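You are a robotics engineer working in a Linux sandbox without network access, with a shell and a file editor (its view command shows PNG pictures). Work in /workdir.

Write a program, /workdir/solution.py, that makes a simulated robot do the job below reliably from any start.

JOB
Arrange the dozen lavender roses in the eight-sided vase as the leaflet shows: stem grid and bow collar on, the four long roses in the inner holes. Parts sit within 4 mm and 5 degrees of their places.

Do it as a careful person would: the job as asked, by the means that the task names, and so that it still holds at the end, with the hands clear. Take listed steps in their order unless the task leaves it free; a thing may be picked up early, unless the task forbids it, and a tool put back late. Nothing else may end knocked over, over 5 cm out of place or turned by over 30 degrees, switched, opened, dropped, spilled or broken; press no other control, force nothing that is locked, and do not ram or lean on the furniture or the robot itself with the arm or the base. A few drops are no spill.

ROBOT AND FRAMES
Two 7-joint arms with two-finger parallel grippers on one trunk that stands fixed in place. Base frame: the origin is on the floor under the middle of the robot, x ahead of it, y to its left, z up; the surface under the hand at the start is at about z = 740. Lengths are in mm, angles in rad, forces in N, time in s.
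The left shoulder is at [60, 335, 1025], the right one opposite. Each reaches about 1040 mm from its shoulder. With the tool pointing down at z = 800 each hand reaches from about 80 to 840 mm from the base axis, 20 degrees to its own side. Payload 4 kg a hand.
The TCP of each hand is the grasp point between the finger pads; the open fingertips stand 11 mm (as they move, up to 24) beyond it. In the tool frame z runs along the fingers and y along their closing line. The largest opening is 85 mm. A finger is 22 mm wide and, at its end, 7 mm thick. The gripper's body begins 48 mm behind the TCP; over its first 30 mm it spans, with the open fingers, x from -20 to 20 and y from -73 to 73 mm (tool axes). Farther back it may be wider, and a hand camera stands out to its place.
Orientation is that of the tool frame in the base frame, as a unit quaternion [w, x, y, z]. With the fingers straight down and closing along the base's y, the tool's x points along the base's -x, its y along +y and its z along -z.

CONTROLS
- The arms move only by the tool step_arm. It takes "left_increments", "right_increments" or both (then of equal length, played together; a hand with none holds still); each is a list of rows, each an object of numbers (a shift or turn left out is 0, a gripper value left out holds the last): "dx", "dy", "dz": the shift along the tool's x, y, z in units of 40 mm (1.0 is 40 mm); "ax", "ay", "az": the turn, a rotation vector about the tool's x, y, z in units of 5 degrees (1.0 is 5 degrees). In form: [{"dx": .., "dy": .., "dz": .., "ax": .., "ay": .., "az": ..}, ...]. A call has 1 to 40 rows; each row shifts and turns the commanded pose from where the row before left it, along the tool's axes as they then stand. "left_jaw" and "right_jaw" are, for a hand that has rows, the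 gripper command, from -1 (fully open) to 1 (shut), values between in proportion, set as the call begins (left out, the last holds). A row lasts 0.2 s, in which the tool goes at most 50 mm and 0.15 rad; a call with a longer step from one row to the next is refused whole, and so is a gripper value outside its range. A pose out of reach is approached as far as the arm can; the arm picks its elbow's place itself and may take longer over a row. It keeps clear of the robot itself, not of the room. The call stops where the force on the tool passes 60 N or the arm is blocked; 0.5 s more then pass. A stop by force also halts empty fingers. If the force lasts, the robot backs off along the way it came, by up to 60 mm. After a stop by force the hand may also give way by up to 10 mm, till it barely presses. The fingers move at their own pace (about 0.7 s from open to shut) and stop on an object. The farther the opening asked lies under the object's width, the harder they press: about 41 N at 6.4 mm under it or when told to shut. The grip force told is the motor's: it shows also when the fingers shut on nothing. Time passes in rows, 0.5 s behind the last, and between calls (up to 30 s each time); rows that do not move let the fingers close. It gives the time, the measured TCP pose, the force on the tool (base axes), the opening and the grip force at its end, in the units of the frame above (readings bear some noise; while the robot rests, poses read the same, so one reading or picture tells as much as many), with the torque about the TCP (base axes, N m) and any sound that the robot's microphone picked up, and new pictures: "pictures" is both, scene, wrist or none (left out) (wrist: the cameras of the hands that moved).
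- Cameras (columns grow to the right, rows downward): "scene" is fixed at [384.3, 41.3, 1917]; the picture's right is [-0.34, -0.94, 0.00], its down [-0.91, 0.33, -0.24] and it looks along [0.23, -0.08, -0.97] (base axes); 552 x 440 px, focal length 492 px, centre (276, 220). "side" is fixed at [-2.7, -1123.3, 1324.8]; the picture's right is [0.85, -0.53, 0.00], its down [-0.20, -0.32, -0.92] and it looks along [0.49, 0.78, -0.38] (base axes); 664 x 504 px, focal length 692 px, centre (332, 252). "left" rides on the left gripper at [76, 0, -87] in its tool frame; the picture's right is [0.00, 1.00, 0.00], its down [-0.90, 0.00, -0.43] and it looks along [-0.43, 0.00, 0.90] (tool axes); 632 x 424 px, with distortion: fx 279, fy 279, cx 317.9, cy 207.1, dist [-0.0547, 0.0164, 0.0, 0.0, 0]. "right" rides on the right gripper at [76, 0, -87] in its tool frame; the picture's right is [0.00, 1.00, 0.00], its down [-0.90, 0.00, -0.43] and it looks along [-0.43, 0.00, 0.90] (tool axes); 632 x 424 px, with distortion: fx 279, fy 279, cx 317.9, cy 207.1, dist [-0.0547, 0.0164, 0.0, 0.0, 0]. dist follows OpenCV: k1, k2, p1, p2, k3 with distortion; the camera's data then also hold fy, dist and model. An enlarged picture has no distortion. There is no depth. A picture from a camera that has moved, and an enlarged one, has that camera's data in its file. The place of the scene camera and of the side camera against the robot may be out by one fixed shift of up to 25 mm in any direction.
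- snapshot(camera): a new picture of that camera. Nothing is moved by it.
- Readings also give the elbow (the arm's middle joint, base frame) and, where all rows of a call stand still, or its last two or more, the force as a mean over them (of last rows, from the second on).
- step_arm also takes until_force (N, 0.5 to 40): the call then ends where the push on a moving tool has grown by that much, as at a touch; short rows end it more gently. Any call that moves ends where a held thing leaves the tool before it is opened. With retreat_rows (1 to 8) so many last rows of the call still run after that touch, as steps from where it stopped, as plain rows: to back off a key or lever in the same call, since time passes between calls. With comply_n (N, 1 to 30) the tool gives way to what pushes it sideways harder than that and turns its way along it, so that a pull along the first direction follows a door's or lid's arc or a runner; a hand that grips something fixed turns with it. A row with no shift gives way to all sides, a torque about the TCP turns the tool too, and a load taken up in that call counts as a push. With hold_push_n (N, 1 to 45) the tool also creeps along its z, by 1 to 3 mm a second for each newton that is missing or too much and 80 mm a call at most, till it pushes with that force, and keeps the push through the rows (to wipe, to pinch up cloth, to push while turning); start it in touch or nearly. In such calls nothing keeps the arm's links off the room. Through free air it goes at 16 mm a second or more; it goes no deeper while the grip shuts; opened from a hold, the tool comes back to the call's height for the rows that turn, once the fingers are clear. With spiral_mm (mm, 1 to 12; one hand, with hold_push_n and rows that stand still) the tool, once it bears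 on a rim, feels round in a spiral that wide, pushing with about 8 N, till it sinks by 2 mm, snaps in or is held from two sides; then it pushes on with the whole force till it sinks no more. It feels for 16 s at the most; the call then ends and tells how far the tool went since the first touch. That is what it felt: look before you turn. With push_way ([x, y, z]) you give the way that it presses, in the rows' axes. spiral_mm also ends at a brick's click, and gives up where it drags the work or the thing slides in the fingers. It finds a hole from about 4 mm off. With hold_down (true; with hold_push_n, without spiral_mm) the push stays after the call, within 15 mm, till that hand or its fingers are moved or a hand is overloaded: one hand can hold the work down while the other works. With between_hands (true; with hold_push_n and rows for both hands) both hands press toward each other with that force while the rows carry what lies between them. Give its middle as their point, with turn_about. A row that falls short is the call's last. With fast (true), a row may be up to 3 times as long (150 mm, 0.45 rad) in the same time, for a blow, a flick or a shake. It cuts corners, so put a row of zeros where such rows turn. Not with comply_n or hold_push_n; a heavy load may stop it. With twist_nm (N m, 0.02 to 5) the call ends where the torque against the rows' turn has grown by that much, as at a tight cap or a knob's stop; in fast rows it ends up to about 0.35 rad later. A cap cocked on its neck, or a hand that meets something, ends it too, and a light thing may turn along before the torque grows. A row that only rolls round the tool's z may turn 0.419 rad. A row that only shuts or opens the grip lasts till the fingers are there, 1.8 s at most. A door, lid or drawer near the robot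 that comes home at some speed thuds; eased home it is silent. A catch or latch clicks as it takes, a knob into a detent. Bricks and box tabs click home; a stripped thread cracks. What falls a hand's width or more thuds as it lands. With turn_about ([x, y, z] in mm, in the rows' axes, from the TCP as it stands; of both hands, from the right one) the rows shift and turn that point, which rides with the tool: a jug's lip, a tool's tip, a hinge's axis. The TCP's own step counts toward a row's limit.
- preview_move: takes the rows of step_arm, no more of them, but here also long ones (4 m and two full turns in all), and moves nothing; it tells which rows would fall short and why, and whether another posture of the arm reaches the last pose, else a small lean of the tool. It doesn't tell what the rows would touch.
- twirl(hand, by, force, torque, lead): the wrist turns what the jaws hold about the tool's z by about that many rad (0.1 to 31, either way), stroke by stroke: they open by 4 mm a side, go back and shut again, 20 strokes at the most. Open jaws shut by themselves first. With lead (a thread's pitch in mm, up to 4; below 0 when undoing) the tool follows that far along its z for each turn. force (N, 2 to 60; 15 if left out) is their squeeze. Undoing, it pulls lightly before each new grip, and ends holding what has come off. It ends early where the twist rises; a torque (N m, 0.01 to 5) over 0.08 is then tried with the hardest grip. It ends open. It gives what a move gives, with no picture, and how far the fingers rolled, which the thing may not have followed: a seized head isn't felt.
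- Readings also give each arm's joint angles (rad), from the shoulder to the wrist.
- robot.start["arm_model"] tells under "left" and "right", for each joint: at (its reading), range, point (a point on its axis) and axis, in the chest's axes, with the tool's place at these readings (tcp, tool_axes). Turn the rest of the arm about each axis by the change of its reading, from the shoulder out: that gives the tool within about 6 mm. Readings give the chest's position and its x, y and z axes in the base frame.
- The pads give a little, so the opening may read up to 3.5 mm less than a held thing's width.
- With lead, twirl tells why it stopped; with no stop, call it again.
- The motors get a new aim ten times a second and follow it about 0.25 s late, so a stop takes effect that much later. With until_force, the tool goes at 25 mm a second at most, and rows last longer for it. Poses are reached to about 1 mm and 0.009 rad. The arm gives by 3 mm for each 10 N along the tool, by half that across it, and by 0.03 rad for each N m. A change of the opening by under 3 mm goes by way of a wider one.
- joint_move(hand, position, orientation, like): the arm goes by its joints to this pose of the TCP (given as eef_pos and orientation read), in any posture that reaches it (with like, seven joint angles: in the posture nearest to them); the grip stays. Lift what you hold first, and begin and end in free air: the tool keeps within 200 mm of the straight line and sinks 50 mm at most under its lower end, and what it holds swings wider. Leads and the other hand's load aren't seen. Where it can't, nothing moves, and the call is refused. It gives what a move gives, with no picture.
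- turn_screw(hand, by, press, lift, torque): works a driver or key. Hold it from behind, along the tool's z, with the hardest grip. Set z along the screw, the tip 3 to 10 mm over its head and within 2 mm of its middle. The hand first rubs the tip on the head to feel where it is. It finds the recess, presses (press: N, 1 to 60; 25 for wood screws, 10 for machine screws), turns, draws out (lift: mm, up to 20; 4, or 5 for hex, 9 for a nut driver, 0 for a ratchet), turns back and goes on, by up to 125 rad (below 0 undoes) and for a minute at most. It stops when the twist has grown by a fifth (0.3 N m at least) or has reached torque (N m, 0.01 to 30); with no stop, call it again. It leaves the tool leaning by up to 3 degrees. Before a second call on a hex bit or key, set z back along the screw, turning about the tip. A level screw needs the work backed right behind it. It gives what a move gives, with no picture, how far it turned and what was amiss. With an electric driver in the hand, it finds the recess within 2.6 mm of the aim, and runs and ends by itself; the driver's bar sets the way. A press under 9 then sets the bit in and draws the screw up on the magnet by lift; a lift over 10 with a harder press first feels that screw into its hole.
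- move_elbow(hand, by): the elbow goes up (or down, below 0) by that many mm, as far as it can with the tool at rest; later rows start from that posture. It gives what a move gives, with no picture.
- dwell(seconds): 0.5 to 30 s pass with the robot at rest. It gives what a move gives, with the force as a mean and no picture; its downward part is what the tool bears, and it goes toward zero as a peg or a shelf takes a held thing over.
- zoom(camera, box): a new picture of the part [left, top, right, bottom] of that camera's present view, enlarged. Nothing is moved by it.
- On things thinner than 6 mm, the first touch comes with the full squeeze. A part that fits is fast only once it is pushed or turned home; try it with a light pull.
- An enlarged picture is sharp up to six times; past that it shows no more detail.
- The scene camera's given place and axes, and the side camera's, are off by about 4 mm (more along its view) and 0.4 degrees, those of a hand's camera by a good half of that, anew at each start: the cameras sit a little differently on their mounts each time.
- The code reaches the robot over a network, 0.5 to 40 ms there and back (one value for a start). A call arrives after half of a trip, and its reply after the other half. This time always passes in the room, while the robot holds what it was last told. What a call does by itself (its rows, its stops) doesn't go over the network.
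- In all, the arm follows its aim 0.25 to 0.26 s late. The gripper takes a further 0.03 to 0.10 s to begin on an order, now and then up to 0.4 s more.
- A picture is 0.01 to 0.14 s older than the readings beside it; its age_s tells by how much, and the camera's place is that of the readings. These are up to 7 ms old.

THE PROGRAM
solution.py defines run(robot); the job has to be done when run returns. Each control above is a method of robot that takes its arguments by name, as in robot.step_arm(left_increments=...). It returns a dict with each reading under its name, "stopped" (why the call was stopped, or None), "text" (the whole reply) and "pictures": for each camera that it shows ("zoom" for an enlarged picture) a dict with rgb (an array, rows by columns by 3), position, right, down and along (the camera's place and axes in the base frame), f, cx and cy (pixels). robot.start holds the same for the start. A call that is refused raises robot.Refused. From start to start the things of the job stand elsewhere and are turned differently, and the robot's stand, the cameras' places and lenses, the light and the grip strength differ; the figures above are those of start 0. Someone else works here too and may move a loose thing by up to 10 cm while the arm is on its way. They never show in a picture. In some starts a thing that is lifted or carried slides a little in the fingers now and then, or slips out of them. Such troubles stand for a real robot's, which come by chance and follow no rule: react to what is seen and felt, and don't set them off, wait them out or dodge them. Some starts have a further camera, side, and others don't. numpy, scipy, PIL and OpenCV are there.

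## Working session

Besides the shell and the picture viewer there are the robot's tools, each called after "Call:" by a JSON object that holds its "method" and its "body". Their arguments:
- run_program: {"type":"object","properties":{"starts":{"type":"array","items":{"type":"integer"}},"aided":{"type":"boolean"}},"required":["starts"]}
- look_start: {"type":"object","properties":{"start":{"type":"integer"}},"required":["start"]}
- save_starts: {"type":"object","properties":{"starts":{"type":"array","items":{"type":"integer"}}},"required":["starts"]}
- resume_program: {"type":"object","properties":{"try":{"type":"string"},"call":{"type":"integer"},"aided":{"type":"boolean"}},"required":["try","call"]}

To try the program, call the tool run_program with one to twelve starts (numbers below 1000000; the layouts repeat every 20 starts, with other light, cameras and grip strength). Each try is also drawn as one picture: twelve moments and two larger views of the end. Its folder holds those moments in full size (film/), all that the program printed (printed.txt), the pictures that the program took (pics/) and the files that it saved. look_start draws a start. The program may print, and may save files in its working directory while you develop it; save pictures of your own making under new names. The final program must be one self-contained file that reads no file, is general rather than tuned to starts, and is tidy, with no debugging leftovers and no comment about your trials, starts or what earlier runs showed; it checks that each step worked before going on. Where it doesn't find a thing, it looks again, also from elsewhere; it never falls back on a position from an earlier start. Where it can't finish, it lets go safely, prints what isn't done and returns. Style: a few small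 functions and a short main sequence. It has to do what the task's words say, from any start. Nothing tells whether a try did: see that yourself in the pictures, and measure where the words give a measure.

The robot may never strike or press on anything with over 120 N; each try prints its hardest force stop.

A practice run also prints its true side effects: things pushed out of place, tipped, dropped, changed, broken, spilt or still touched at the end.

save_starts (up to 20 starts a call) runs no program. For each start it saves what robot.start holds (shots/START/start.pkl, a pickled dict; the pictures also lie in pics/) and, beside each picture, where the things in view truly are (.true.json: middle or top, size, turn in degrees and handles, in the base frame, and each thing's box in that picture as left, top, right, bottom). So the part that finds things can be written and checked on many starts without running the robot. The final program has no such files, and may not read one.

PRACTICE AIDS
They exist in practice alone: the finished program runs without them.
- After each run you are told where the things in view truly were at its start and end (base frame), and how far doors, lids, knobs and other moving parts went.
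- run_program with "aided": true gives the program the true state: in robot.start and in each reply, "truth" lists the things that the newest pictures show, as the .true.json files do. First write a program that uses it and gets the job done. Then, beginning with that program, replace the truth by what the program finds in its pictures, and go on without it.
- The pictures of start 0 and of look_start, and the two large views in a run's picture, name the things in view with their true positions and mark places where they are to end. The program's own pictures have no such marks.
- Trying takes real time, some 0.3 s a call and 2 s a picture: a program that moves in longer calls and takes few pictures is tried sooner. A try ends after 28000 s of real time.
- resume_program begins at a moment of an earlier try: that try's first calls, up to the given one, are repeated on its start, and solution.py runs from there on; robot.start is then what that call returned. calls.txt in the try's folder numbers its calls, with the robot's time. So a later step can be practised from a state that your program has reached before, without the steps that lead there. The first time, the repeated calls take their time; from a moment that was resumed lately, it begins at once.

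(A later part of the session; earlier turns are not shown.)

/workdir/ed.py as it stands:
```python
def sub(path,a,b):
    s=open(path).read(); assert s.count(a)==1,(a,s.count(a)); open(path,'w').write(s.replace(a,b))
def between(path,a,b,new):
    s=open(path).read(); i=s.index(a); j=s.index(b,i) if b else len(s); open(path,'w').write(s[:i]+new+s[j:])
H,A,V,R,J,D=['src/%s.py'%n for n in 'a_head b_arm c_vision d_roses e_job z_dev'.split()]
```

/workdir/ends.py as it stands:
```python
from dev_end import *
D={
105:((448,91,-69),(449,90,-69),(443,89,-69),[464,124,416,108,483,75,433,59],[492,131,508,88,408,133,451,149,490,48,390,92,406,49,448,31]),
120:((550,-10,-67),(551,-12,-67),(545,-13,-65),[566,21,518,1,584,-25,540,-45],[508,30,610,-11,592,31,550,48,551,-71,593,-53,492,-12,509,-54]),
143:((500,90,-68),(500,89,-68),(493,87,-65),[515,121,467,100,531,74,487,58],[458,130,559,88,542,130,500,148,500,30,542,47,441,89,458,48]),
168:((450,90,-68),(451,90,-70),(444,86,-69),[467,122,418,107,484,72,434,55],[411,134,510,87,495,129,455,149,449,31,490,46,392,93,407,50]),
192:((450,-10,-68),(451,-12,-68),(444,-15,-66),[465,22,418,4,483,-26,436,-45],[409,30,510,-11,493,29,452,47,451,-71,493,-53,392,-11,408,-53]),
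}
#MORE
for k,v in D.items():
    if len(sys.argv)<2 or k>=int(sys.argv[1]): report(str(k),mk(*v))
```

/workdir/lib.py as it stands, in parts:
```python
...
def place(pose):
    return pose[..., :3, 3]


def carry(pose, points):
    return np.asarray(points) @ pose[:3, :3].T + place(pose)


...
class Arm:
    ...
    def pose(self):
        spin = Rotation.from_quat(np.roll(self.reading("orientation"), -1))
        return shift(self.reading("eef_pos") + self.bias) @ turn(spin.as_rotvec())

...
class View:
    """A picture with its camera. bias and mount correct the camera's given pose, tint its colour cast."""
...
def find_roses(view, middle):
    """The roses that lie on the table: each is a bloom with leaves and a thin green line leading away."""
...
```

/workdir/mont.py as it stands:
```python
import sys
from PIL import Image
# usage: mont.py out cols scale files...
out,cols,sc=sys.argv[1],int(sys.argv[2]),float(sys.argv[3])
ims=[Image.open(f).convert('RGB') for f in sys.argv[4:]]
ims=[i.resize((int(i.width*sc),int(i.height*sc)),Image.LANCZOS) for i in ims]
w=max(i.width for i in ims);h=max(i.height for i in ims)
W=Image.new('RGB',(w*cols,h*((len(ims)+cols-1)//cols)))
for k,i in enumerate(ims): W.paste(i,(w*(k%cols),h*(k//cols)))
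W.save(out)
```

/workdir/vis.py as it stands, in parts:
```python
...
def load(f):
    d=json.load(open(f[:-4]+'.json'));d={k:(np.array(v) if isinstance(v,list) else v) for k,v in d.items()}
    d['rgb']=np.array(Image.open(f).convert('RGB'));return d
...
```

Call:
{"method": "run_program", "body": {"starts": [200,241,262,304,334,355]}}

```text
start 200: the program ran to its end; ended at 1056 s after 569 calls; force stops 0; side effects: none; picture: runs/035_start200/film.png
truly, at the start (base frame, mm): eight-sided vase middle [550.0, -10.0, 840.0], turned -68.0 degrees; stem grid middle [391.0, -12.0, 774.0], turned -70.0 degrees; bow collar middle [730.0, -10.0, 755.0], turned 90.0 degrees; long lavender rose middle [696.0, 362.0, 754.0], turned 180.0 degrees; long lavender rose middle [696.0, 273.0, 754.0], turned 180.0 degrees; long lavender rose middle [696.0, -293.0, 754.0], turned 180.0 degrees; long lavender rose middle [695.0, -382.0, 754.0], turned 180.0 degrees; short lavender rose middle [574.0, 318.0, 754.0], turned 0.0 degrees; short lavender rose middle [574.0, 228.0, 754.0], turned 0.0 degrees; short lavender rose middle [574.0, 168.0, 754.0], turned 0.0 degrees; short lavender rose middle [574.0, 108.0, 754.0], turned 0.0 degrees; short lavender rose middle [574.0, -128.0, 754.0], turned 0.0 degrees; short lavender rose middle [574.0, -188.0, 754.0], turned 0.0 degrees; short lavender rose middle [574.0, -248.0, 754.0], turned 0.0 degrees; short lavender rose middle [574.0, -338.0, 754.0], turned 0.0 degrees
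truly, at the end (base frame, mm): eight-sided vase middle [550.0, -10.0, 840.0], turned -68.0 degrees; stem grid middle [550.0, -11.0, 938.0], turned -67.0 degrees; bow collar middle [543.0, -13.0, 933.0], turned -68.0 degrees; long lavender rose middle [564.0, 20.0, 1109.0], turned -97.0 degrees; long lavender rose middle [519.0, 3.0, 1109.0], turned -83.0 degrees; long lavender rose middle [582.0, -23.0, 1109.0], turned 97.0 degrees; long lavender rose middle [538.0, -43.0, 1109.0], turned 76.0 degrees; short lavender rose middle [508.0, 30.0, 1007.0], turned -90.0 degrees; short lavender rose middle [609.0, -11.0, 1007.0], turned -97.0 degrees; short lavender rose middle [592.0, 31.0, 1007.0], turned -96.0 degrees; short lavender rose middle [550.0, 48.0, 1007.0], turned -65.0 degrees; short lavender rose middle [509.0, -53.0, 1007.0], turned 61.0 degrees; short lavender rose middle [592.0, -52.0, 1007.0], turned 97.0 degrees; short lavender rose middle [491.0, -12.0, 1007.0], turned 84.0 degrees; short lavender rose middle [551.0, -70.0, 1007.0], turned 91.0 degrees; folded baby t-shirt middle [563.0, -558.0, 775.0], turned -90.0 degrees
fit collar: the left arm finds no clear way
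fit collar: the left arm finds no clear way
plant rose: the left arm finds no clear way
plant rose: the left arm finds no clear way

start 241: the program ran to its end; ended at 1033 s after 559 calls; force stops 0; side effects: none; picture: runs/035_start241/film.png
truly, at the start (base frame, mm): eight-sided vase middle [441.0, 143.0, 840.0], turned -86.0 degrees; stem grid middle [292.0, 140.0, 774.0], turned -68.0 degrees; bow collar middle [630.0, 140.0, 755.0], turned 90.0 degrees; long lavender rose middle [596.0, 512.0, 754.0], turned 180.0 degrees; long lavender rose middle [596.0, 423.0, 754.0], turned 180.0 degrees; long lavender rose middle [596.0, -143.0, 754.0], turned 180.0 degrees; long lavender rose middle [596.0, -232.0, 754.0], turned 180.0 degrees; short lavender rose middle [474.0, 468.0, 754.0], turned 0.0 degrees; short lavender rose middle [474.0, 378.0, 754.0], turned 0.0 degrees; short lavender rose middle [474.0, 318.0, 754.0], turned 0.0 degrees; short lavender rose middle [474.0, 258.0, 754.0], turned 0.0 degrees; short lavender rose middle [474.0, 22.0, 754.0], turned 0.0 degrees; short lavender rose middle [474.0, -38.0, 754.0], turned 0.0 degrees; short lavender rose middle [474.0, -98.0, 754.0], turned 0.0 degrees; short lavender rose middle [474.0, -188.0, 754.0], turned 0.0 degrees
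truly, at the end (base frame, mm): eight-sided vase middle [441.0, 143.0, 840.0], turned -86.0 degrees; stem grid middle [441.0, 142.0, 938.0], turned -86.0 degrees; bow collar middle [434.0, 142.0, 933.0], turned -86.0 degrees; long lavender rose middle [415.0, 166.0, 1109.0], turned -68.0 degrees; long lavender rose middle [465.0, 167.0, 1109.0], turned -89.0 degrees; long lavender rose middle [469.0, 120.0, 1109.0], turned 111.0 degrees; long lavender rose middle [419.0, 115.0, 1109.0], turned 76.0 degrees; short lavender rose middle [459.0, 199.0, 1007.0], turned -83.0 degrees; short lavender rose middle [494.0, 168.0, 1007.0], turned -96.0 degrees; short lavender rose middle [385.0, 160.0, 1007.0], turned -84.0 degrees; short lavender rose middle [416.0, 193.0, 1008.0], turned -51.0 degrees; short lavender rose middle [423.0, 86.0, 1007.0], turned 73.0 degrees; short lavender rose middle [497.0, 123.0, 1007.0], turned 111.0 degrees; short lavender rose middle [388.0, 116.0, 1007.0], turned 96.0 degrees; short lavender rose middle [467.0, 90.0, 1007.0], turned 97.0 degrees; folded baby t-shirt middle [463.0, -408.0, 775.0], turned -90.0 degrees
fit grid: the left arm falls short

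start 262: the program ran to its end; ended at 1127 s after 609 calls; force stops 0; side effects: none; picture: runs/035_start262/film.png
truly, at the start (base frame, mm): eight-sided vase middle [450.0, 40.0, 840.0], turned -68.0 degrees; stem grid middle [292.0, 40.0, 774.0], turned -68.0 degrees; bow collar middle [630.0, 40.0, 755.0], turned 90.0 degrees; long lavender rose middle [596.0, 412.0, 754.0], turned 180.0 degrees; long lavender rose middle [596.0, 323.0, 754.0], turned 180.0 degrees; long lavender rose middle [596.0, -243.0, 754.0], turned 180.0 degrees; long lavender rose middle [595.0, -332.0, 754.0], turned 180.0 degrees; short lavender rose middle [474.0, 368.0, 754.0], turned 0.0 degrees; short lavender rose middle [474.0, 278.0, 754.0], turned 0.0 degrees; short lavender rose middle [474.0, 218.0, 754.0], turned 0.0 degrees; short lavender rose middle [474.0, 158.0, 754.0], turned 0.0 degrees; short lavender rose middle [474.0, -78.0, 754.0], turned 0.0 degrees; short lavender rose middle [474.0, -138.0, 754.0], turned 0.0 degrees; short lavender rose middle [474.0, -198.0, 754.0], turned 0.0 degrees; short lavender rose middle [474.0, -288.0, 754.0], turned 0.0 degrees; folded baby t-shirt middle [463.0, -508.0, 775.0], turned -90.0 degrees
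truly, at the end (base frame, mm): eight-sided vase middle [450.0, 40.0, 840.0], turned -68.0 degrees; stem grid middle [450.0, 39.0, 938.0], turned -67.0 degrees; bow collar middle [445.0, 37.0, 933.0], turned -68.0 degrees; long lavender rose middle [464.0, 70.0, 1109.0], turned -104.0 degrees; long lavender rose middle [417.0, 53.0, 1109.0], turned -90.0 degrees; long lavender rose middle [481.0, 27.0, 1109.0], turned 104.0 degrees; long lavender rose middle [438.0, 8.0, 1109.0], turned 83.0 degrees; short lavender rose middle [449.0, 98.0, 1007.0], turned -89.0 degrees; short lavender rose middle [509.0, 39.0, 1007.0], turned -110.0 degrees; short lavender rose middle [492.0, 81.0, 1007.0], turned -97.0 degrees; short lavender rose middle [408.0, 80.0, 1007.0], turned -68.0 degrees; short lavender rose middle [451.0, -20.0, 1007.0], turned 66.0 degrees; short lavender rose middle [492.0, -2.0, 1007.0], turned 104.0 degrees; short lavender rose middle [391.0, 38.0, 1007.0], turned 84.0 degrees; short lavender rose middle [409.0, -4.0, 1007.0], turned 91.0 degrees; folded baby t-shirt middle [463.0, -508.0, 775.0], turned -90.0 degrees
fit collar: the left arm finds no clear way
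fit collar: the bow collar sat badly in the fingers
fit collar: the right arm finds no clear way

start 304: the program ran to its end; ended at 1112 s after 600 calls; force stops 0; side effects: none; picture: runs/035_start304/film.png
truly, at the start (base frame, mm): eight-sided vase middle [550.0, 90.0, 840.0], turned -68.0 degrees; stem grid middle [392.0, 90.0, 774.0], turned -68.0 degrees; bow collar middle [730.0, 90.0, 755.0], turned 90.0 degrees; long lavender rose middle [696.0, 462.0, 754.0], turned 180.0 degrees; long lavender rose middle [696.0, 373.0, 754.0], turned 180.0 degrees; long lavender rose middle [696.0, -193.0, 754.0], turned 180.0 degrees; long lavender rose middle [696.0, -282.0, 754.0], turned 180.0 degrees; short lavender rose middle [574.0, 418.0, 754.0], turned 0.0 degrees; short lavender rose middle [574.0, 328.0, 754.0], turned 0.0 degrees; short lavender rose middle [574.0, 268.0, 754.0], turned 0.0 degrees; short lavender rose middle [574.0, 208.0, 754.0], turned 0.0 degrees; short lavender rose middle [574.0, -28.0, 754.0], turned 0.0 degrees; short lavender rose middle [574.0, -88.0, 754.0], turned 0.0 degrees; short lavender rose middle [574.0, -148.0, 754.0], turned 0.0 degrees; short lavender rose middle [574.0, -238.0, 754.0], turned 0.0 degrees
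truly, at the end (base frame, mm): eight-sided vase middle [550.0, 90.0, 840.0], turned -68.0 degrees; stem grid middle [550.0, 88.0, 938.0], turned -68.0 degrees; bow collar middle [543.0, 88.0, 933.0], turned -69.0 degrees; long lavender rose middle [564.0, 120.0, 1109.0], turned -78.0 degrees; long lavender rose middle [518.0, 103.0, 1109.0], turned -77.0 degrees; long lavender rose middle [582.0, 76.0, 1109.0], turned 96.0 degrees; long lavender rose middle [538.0, 57.0, 1109.0], turned 75.0 degrees; short lavender rose middle [508.0, 130.0, 1007.0], turned -76.0 degrees; short lavender rose middle [592.0, 130.0, 1007.0], turned -90.0 degrees; short lavender rose middle [609.0, 88.0, 1007.0], turned -91.0 degrees; short lavender rose middle [550.0, 147.0, 1007.0], turned -65.0 degrees; short lavender rose middle [550.0, 29.0, 1007.0], turned 67.0 degrees; short lavender rose middle [591.0, 46.0, 1007.0], turned 96.0 degrees; short lavender rose middle [491.0, 88.0, 1007.0], turned 83.0 degrees; short lavender rose middle [508.0, 47.0, 1007.0], turned 91.0 degrees; folded baby t-shirt middle [563.0, -458.0, 775.0], turned -90.0 degrees
plant rose: stopped in row 1 (left hand): the held thing left the tool; the commanded pose is now the measured one
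plant rose: the left arm finds no clear way
plant rose: the left arm finds no clear way
plant rose: the left arm finds no clear way

start 334: the program ran to its end; ended at 1104 s after 605 calls; force stops 0; side effects: none; picture: runs/035_start334/film.png
truly, at the start (base frame, mm): eight-sided vase middle [450.0, 40.0, 840.0], turned -68.0 degrees; stem grid middle [292.0, 40.0, 774.0], turned -68.0 degrees; bow collar middle [630.0, 40.0, 755.0], turned 90.0 degrees; long lavender rose middle [596.0, 412.0, 754.0], turned 180.0 degrees; long lavender rose middle [596.0, 323.0, 754.0], turned 180.0 degrees; long lavender rose middle [596.0, -243.0, 754.0], turned 180.0 degrees; long lavender rose middle [595.0, -332.0, 754.0], turned 180.0 degrees; short lavender rose middle [474.0, 368.0, 754.0], turned 0.0 degrees; short lavender rose middle [474.0, 278.0, 754.0], turned 0.0 degrees; short lavender rose middle [474.0, 218.0, 754.0], turned 0.0 degrees; short lavender rose middle [474.0, 158.0, 754.0], turned 0.0 degrees; short lavender rose middle [474.0, -78.0, 754.0], turned 0.0 degrees; short lavender rose middle [474.0, -138.0, 754.0], turned 0.0 degrees; short lavender rose middle [474.0, -198.0, 754.0], turned 0.0 degrees; short lavender rose middle [474.0, -288.0, 754.0], turned 0.0 degrees
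truly, at the end (base frame, mm): eight-sided vase middle [450.0, 40.0, 840.0], turned -68.0 degrees; stem grid middle [450.0, 39.0, 938.0], turned -68.0 degrees; bow collar middle [443.0, 38.0, 933.0], turned -68.0 degrees; long lavender rose middle [462.0, 72.0, 1109.0], turned -104.0 degrees; long lavender rose middle [419.0, 56.0, 1109.0], turned -92.0 degrees; long lavender rose middle [481.0, 27.0, 1109.0], turned 104.0 degrees; long lavender rose middle [436.0, 9.0, 1109.0], turned 83.0 degrees; short lavender rose middle [474.0, 368.0, 754.0], turned 0.0 degrees; short lavender rose middle [474.0, 278.0, 754.0], turned 0.0 degrees; short lavender rose middle [474.0, 218.0, 754.0], turned 0.0 degrees; short lavender rose middle [474.0, 158.0, 754.0], turned 0.0 degrees; short lavender rose middle [408.0, -2.0, 1007.0], turned 66.0 degrees; short lavender rose middle [492.0, -2.0, 1007.0], turned 103.0 degrees; short lavender rose middle [391.0, 40.0, 1007.0], turned 83.0 degrees; short lavender rose middle [436.0, -287.0, 755.0], turned 91.0 degrees; folded baby t-shirt middle [463.0, -508.0, 775.0], turned -90.0 degrees
fit collar: the left arm finds no clear way
plant rose: stopped in row 2 (left hand): the held thing left the tool; the commanded pose is now the measured one
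plant rose: the stem did not go down its hole
plant rose: the rose sat badly in the fingers
plant rose: a rose is not to be found
plant rose: a rose is not to be found
plant rose: a rose is not to be found
plant rose: a rose is not to be found
plant rose: a rose is not to be found
plant rose: a rose is not to be found
plant rose: a rose is not to be found
plant rose: a rose is not to be found
plant rose: a rose is not to be found
plant rose: a rose is not to be found
plant rose: a rose is not to be found
plant rose: a rose is not to be found
Not done: 'plant rose' and what follows it; 7 of 12 roses are in the vase.

start 355: the program ran to its end; ended at 963 s after 537 calls; force stops 0; side effects: none; picture: runs/035_start355/film.png
truly, at the start (base frame, mm): eight-sided vase middle [450.0, 40.0, 840.0], turned -68.0 degrees; stem grid middle [292.0, 40.0, 774.0], turned -68.0 degrees; bow collar middle [630.0, 40.0, 755.0], turned 90.0 degrees; long lavender rose middle [596.0, 412.0, 754.0], turned 180.0 degrees; long lavender rose middle [596.0, 323.0, 754.0], turned 180.0 degrees; long lavender rose middle [596.0, -243.0, 754.0], turned 180.0 degrees; long lavender rose middle [595.0, -332.0, 754.0], turned 180.0 degrees; short lavender rose middle [474.0, 368.0, 754.0], turned 0.0 degrees; short lavender rose middle [474.0, 278.0, 754.0], turned 0.0 degrees; short lavender rose middle [474.0, 218.0, 754.0], turned 0.0 degrees; short lavender rose middle [474.0, 158.0, 754.0], turned 0.0 degrees; short lavender rose middle [474.0, -78.0, 754.0], turned 0.0 degrees; short lavender rose middle [474.0, -138.0, 754.0], turned 0.0 degrees; short lavender rose middle [474.0, -198.0, 754.0], turned 0.0 degrees; short lavender rose middle [474.0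, -288.0, 754.0], turned 0.0 degrees
truly, at the end (base frame, mm): eight-sided vase middle [450.0, 40.0, 840.0], turned -68.0 degrees; stem grid middle [451.0, 39.0, 938.0], turned -67.0 degrees; bow collar middle [445.0, 37.0, 933.0], turned -69.0 degrees; long lavender rose middle [466.0, 69.0, 1109.0], turned -104.0 degrees; long lavender rose middle [419.0, 50.0, 1109.0], turned -90.0 degrees; long lavender rose middle [483.0, 25.0, 1109.0], turned 103.0 degrees; long lavender rose middle [439.0, 6.0, 1109.0], turned 83.0 degrees; short lavender rose middle [410.0, 80.0, 1007.0], turned -91.0 degrees; short lavender rose middle [509.0, 39.0, 1007.0], turned -110.0 degrees; short lavender rose middle [492.0, 79.0, 1007.0], turned -96.0 degrees; short lavender rose middle [451.0, 98.0, 1007.0], turned -67.0 degrees; short lavender rose middle [451.0, -20.0, 1007.0], turned 66.0 degrees; short lavender rose middle [493.0, -3.0, 1007.0], turned 103.0 degrees; short lavender rose middle [392.0, 39.0, 1007.0], turned 82.0 degrees; short lavender rose middle [410.0, -4.0, 1007.0], turned 92.0 degrees; folded baby t-shirt middle [463.0, -508.0, 775.0], turned -90.0 degrees
```

```bash
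cd /workdir && python3 - <<'E'
from ed import *
sub('ends.py','#MORE','''D.update({
200:((550,-10,-68),(550,-11,-67),(543,-13,-68),[564,20,519,3,582,-23,538,-43],[508,30,609,-11,592,31,550,48,509,-53,592,-52,491,-12,551,-70]),
241:((441,143,-86),(441,142,-86),(434,142,-86),[415,166,465,167,469,120,419,115],[459,199,494,168,385,160,416,193,423,86,497,123,388,116,467,90]),
262:((450,40,-68),(450,39,-67),(445,37,-68),[464,70,417,53,481,27,438,8],[449,98,509,39,492,81,408,80,451,-20,492,-2,391,38,409,-4]),
304:((550,90,-68),(550,88,-68),(543,88,-69),[564,120,518,103,582,76,538,57],[508,130,592,130,609,88,550,147,550,29,591,46,491,88,508,47]),
355:((450,40,-68),(451,39,-67),(445,37,-69),[466,69,419,50,483,25,439,6],[410,80,509,39,492,79,451,98,451,-20,493,-3,392,39,410,-4]),
})
#MORE''')
E
python3 ends.py 200; ls runs/035_start334/pics | wc -l; grep -n -i -e "left the tool" -e heard runs/035_start334/calls.txt | head; sed -n 330,480p runs/035_start334/calls.txt | cut -c1-140
```

```text
200          grid 1.0 +0.5deg  collar 1.1 -0.5deg  long 1.6 0.2 2.0 0.8  short 1.1 0.1 1.4 2.3 2.1 2.3 1.5 1.5
241          grid 1.0 +0.0deg  collar 0.8 +0.0deg  long 2.4 1.0 2.5 2.6  short 1.4 1.2 2.0 1.8 1.7 2.1 1.2 2.0
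262          grid 1.0 +0.5deg  collar 1.1 -0.5deg  long 1.6 1.8 1.2 0.2  short 1.1 1.0 1.4 2.3 3.1 2.3 1.5 1.5
304          grid 2.0 -0.5deg  collar 1.1 -1.5deg  long 1.6 0.8 2.0 1.3  short 1.4 0.9 1.4 2.3 2.3 3.1 3.1 2.3
355          grid 1.4 +0.5deg  collar 1.1 -1.5deg  long 3.8 2.9 3.4 2.7  short 2.2 1.0 1.3 1.0 3.2 2.3 2.9 1.5
340
330 578.8 s step_arm
331 578.8 s zoom
332 582.5 s joint_move
333 583.8 s step_arm
334 583.8 s snapshot
335 585.2 s joint_move
336 588.6 s joint_move
337 591.7 s joint_move
338 593.1 s step_arm
339 594.6 s step_arm
340 594.6 s snapshot
341 595.6 s step_arm
342 597.5 s step_arm
343 598.7 s step_arm
344 600.0 s step_arm
345 601.5 s step_arm
346 601.5 s zoom
347 605.4 s joint_move
348 608.1 s joint_move
349 609.9 s joint_move
350 611.2 s step_arm
351 612.8 s step_arm
352 612.8 s zoom
353 613.1 s zoom
354 616.5 s step_arm
355 616.5 s zoom
356 617.7 s step_arm
357 618.8 s step_arm
358 621.3 s step_arm
359 628.0 s step_arm
360 632.5 s step_arm
361 634.8 s step_arm
362 635.8 s joint_move
363 637.5 s step_arm
364 637.5 s zoom
365 637.9 s zoom
366 640.0 s joint_move
367 641.8 s joint_move
368 644.4 s joint_move
369 647.1 s joint_move
370 647.9 s step_arm
371 653.4 s step_arm
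372 654.3 s step_arm
373 656.3 s step_arm
374 659.2 s joint_move
375 661.9 s joint_move
376 663.2 s step_arm
377 663.2 s snapshot
378 665.2 s joint_move
379 668.3 s joint_move
380 670.8 s joint_move
381 672.1 s step_arm
382 673.5 s step_arm
383 673.5 s snapshot
384 674.5 s step_arm
385 676.2 s step_arm
386 677.3 s step_arm
387 678.7 s step_arm
388 680.2 s step_arm
389 680.2 s zoom
390 683.4 s joint_move
391 685.5 s joint_move
392 687.6 s joint_move
393 689.3 s step_arm
394 691.1 s step_arm
395 691.1 s zoom
396 691.4 s zoom
397 693.8 s step_arm
398 693.9 s zoom
399 695.2 s step_arm
400 696.4 s step_arm
401 698.1 s step_arm
402 706.0 s step_arm
403 706.9 s step_arm
404 709.0 s step_arm
405 709.1 s zoom
406 713.9 s joint_move
407 715.2 s step_arm
408 715.2 s snapshot
409 717.3 s joint_move
410 720.6 s joint_move
411 724.0 s joint_move
412 727.5 s joint_move
413 730.2 s joint_move
414 730.3 s snapshot
415 733.8 s joint_move
416 733.8 s snapshot
417 737.2 s joint_move
418 737.3 s snapshot
419 740.2 s joint_move
420 742.1 s joint_move
421 742.1 s snapshot
422 746.3 s joint_move
423 748.6 s joint_move
424 750.8 s joint_move
425 750.8 s snapshot
426 753.8 s joint_move
427 753.9 s snapshot
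428 757.5 s joint_move
429 757.5 s snapshot
430 760.9 s joint_move
431 760.9 s snapshot
432 764.5 s joint_move
433 764.5 s snapshot
434 768.2 s joint_move
435 769.9 s joint_move
436 769.9 s snapshot
437 774.2 s joint_move
438 776.8 s joint_move
439 779.3 s joint_move
440 779.4 s snapshot
441 783.9 s joint_move
442 786.1 s joint_move
443 786.1 s snapshot
444 788.6 s joint_move
445 788.7 s snapshot
446 792.0 s joint_move
447 792.0 s snapshot
448 795.6 s joint_move
449 795.6 s snapshot
450 798.0 s joint_move
451 800.1 s joint_move
452 800.1 s snapshot
453 803.6 s joint_move
454 806.1 s joint_move
455 808.7 s joint_move
456 808.7 s snapshot
457 812.0 s joint_move
458 812.1 s snapshot
459 815.9 s joint_move
460 815.9 s snapshot
461 819.4 s joint_move
462 819.5 s snapshot
463 823.3 s joint_move
464 823.3 s snapshot
465 826.7 s joint_move
466 829.0 s joint_move
467 829.0 s snapshot
468 832.8 s joint_move
469 834.1 s step_arm
470 835.4 s step_arm
471 836.7 s step_arm
472 837.8 s step_arm
473 839.0 s step_arm
474 840.1 s step_arm
475 841.4 s step_arm
476 842.7 s step_arm
477 846.3 s joint_move
478 846.3 s snapshot
479 849.8 s joint_move
480 849.9 s snapshot
```

View /workdir/runs/035_start334/film.png

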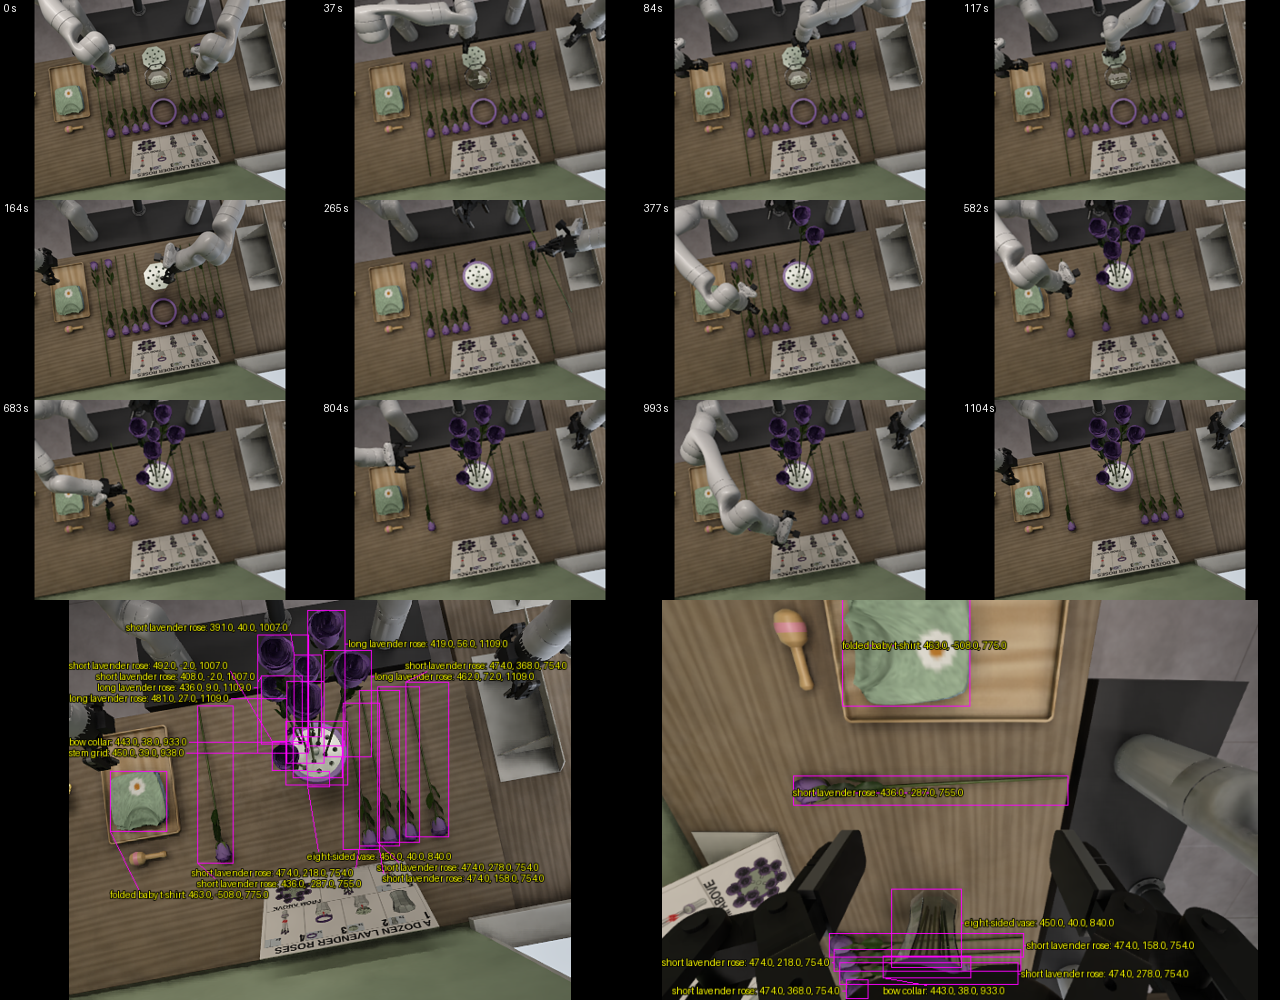

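```bash
cd /workdir && cat picof.py; ls runs/035_start334/pics | sed -n 150,215p | grep png | tr '\n' ' '; grep -l find_roses t*.py
```

```text
331_zoom.png 339_zoom.png 345_right.png 351_right.png 357_zoom.png 365_zoom.png 366_zoom.png 368_zoom.png 375_zoom.png 379_right.png 385_right.png 391_zoom.png 397_zoom.png 398_zoom.png 401_zoom.png 410_zoom.png 411_zoom.png 424_right.png 430_right.png 436_zoom.png 443_zoom.png 444_zoom.png 446_zoom.png 453_zoom.png 456_right.png 463_right.png 465_right.png 467_right.png 470_right.png 474_right.png 476_right.png 478_right.png 481_right.png t3.py
t7.py
```

```bash
cd /workdir; cat vis.py | head -20; cat > t36.py <<'E'
import glob,sys,lib
from lib import *
from vis import load
np.set_printoptions(precision=1,suppress=True,linewidth=200)
d='runs/035_start334/pics/'
tint=View(load(sorted(glob.glob(d+'*_right.png'))[0])).tint
for n in (345,379,424,456,463,465,467,470,474):
    v=View(load(d+f'{n}_right.png'),tint=tint)
    print(n,[(r.length,carry(r.pose,r.length/2*X)[:2]) for r in find_roses(v,np.array([450,40,740.]))])
E
python3 t36.py; python3 mont.py /tmp/m.png 3 1 runs/035_start334/pics/{424,456,463,465,467,470}_right.png
```

```text
import numpy as np, cv2, json
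from scipy.spatial.transform import Rotation as Rot
from scipy.optimize import least_squares
from PIL import Image
def load(f):
    d=json.load(open(f[:-4]+'.json'));d={k:(np.array(v) if isinstance(v,list) else v) for k,v in d.items()}
    d['rgb']=np.array(Image.open(f).convert('RGB'));return d
class View:
    def __init__(s,pic,mount=np.zeros(6)):
        s.rgb=pic['rgb'];s.img=np.log(cv2.GaussianBlur(s.rgb.astype(np.float32),(0,0),0.8)+12)
        s.R0=Rot.from_matrix(np.array([pic['right'],pic['down'],pic['along']]).T).as_matrix();s.c0=np.array(pic['position'],float)
        s.f=np.array([pic['f'],pic.get('fy',pic['f'])]);s.pp=np.array([pic['cx'],pic['cy']])-0.5;s.k=pic.get('dist',[0,0])[:2]
        s.mount(mount)
    def mount(s,m):
        s.c=s.c0+s.R0@m[:3];s.R=s.R0@Rot.from_rotvec(m[3:]).as_matrix();return s
    def px(s,P):
        v=(np.asarray(P)-s.c)@s.R;u=v[...,:2]/np.maximum(v[...,2:],1);r=np.minimum((u**2).sum(-1,keepdims=True),4)
        return u*(1+s.k[0]*r+s.k[1]*r*r)*s.f+s.pp
    def at(s,uv,img=None):
        uv=uv.astype(np.float32)
345 [(499.0, array([ 466.7, -283.4])), (499.0, array([ 466.6, -134. ])), (499.0, array([468.6, -73.5]))]
379 [(499.0, array([ 455.4, -284.1]))]
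424 [(499.0, array([468.5, -73.5]))]
456 []
463 []
465 []
467 []
470 []
474 []
```

View /tmp/m.png

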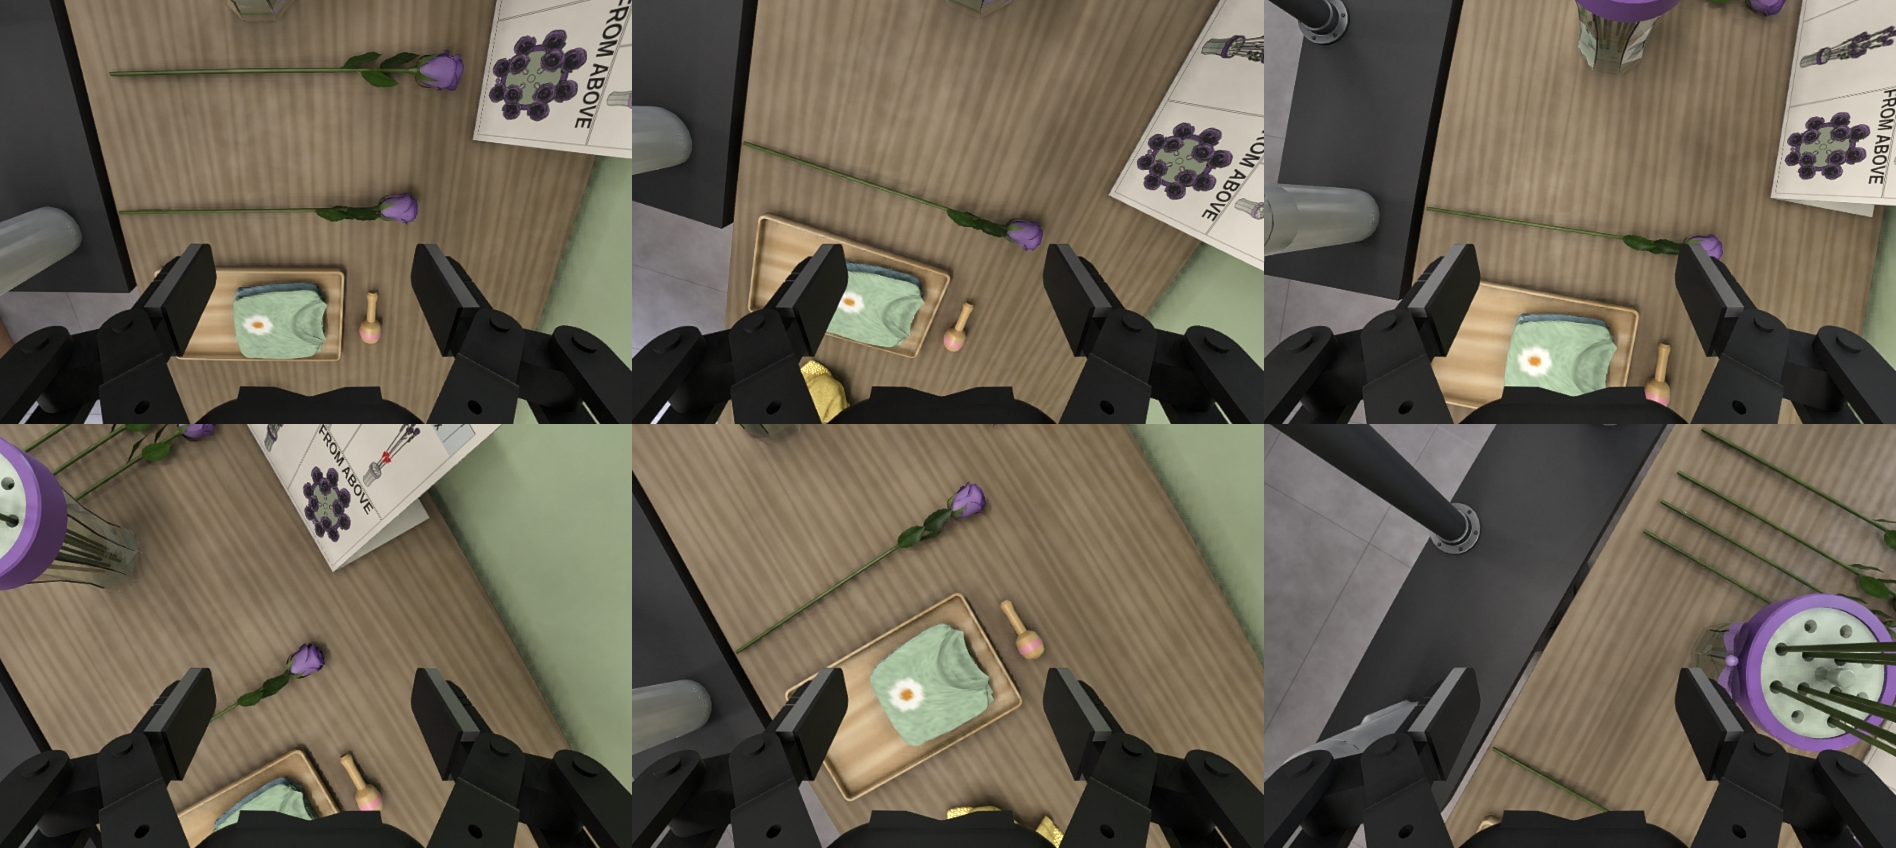

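```bash
cd /workdir && python3 mont.py /tmp/m.png 3 1 runs/035_start334/pics/{379_right,385_right,391_zoom,397_zoom,398_zoom,401_zoom,410_zoom,411_zoom}.png
```

```text
(no output)
```

View /tmp/m.png

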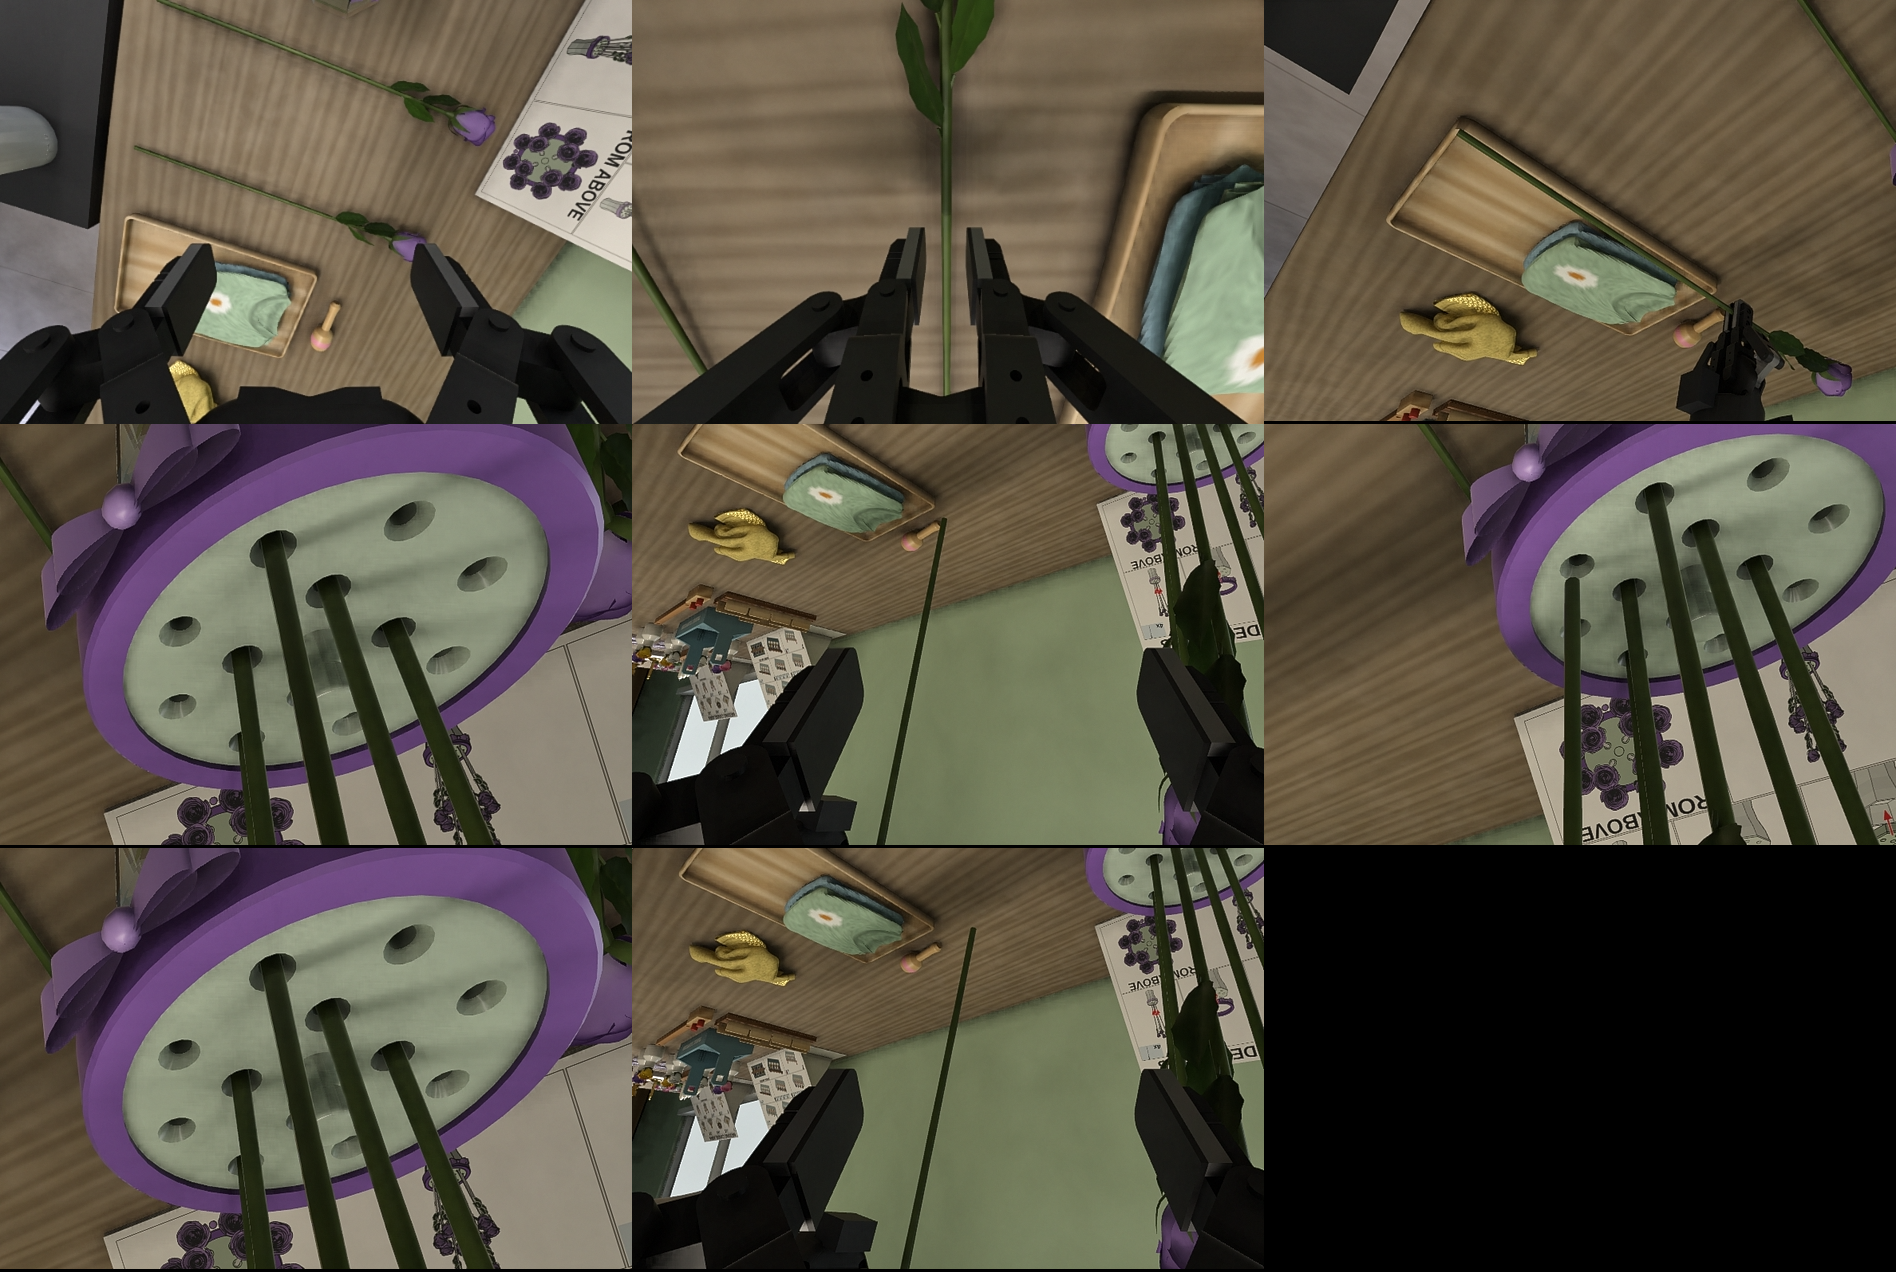

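```bash
cd /workdir && ls runs/035_start334 runs/035_start334/film | head -30; cat runs/035_start334/pics/398_zoom.json; cat > t37.py <<'E'
import glob,sys,lib
from lib import *
from vis import load
np.set_printoptions(precision=1,suppress=True,linewidth=200)
d='runs/035_start334/pics/'
tint=View(load(sorted(glob.glob(d+'*_left.png'))[0])).tint
# stem end pixel -> where it is if it lies ~160+50 mm to the right of the vase
for n,px in ((398,(311,95)),(411,(341,80))):
    v=View(load(d+f'{n}_zoom.png'),tint=tint)
    ray=v.pose[:3,:3]@np.r_[(np.array(px)-v.centre)/v.focal,1]
    for y in (-140,-155,-170): print(n,place(v.pose)+ray*(y-place(v.pose)[1])/ray[1])
v=View(load(d+'391_zoom.png'),tint=tint)
for px in ((195,131),(474,310)):
    ray=v.pose[:3,:3]@np.r_[(np.array(px)-v.centre)/v.focal,1]; print(391,place(v.pose)+ray*(-288-place(v.pose)[1])/ray[1])
E
python3 t37.py
```

```text
runs/035_start334:
calls.txt
film
film.png
pics
printed.txt
solution.py

runs/035_start334/film:
00_0s.png
01_37s.png
02_84s.png
03_117s.png
04_164s.png
05_265s.png
06_377s.png
07_582s.png
08_683s.png
09_804s.png
10_993s.png
11_1104s.png
{"position": [171.4, 68.6, 1186.8], "right": [0.613, 0.79, -0.0017], "down": [0.3252, -0.2504, 0.9119], "along": [0.72, -0.5597, -0.4104], "f": 396.7, "cx": 370.4, "cy": 158.3, "age_s": 0.041}398 [ 360.4 -140.  1005.3]
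398 [ 374.  -155.   992.2]
398 [ 387.6 -170.   979.2]
411 [ 397.6 -140.   971.8]
411 [ 413.9 -155.   956.3]
411 [ 430.1 -170.   940.9]
391 [ 224.  -288.   866.7]
391 [ 510.6 -288.   872.5]
```

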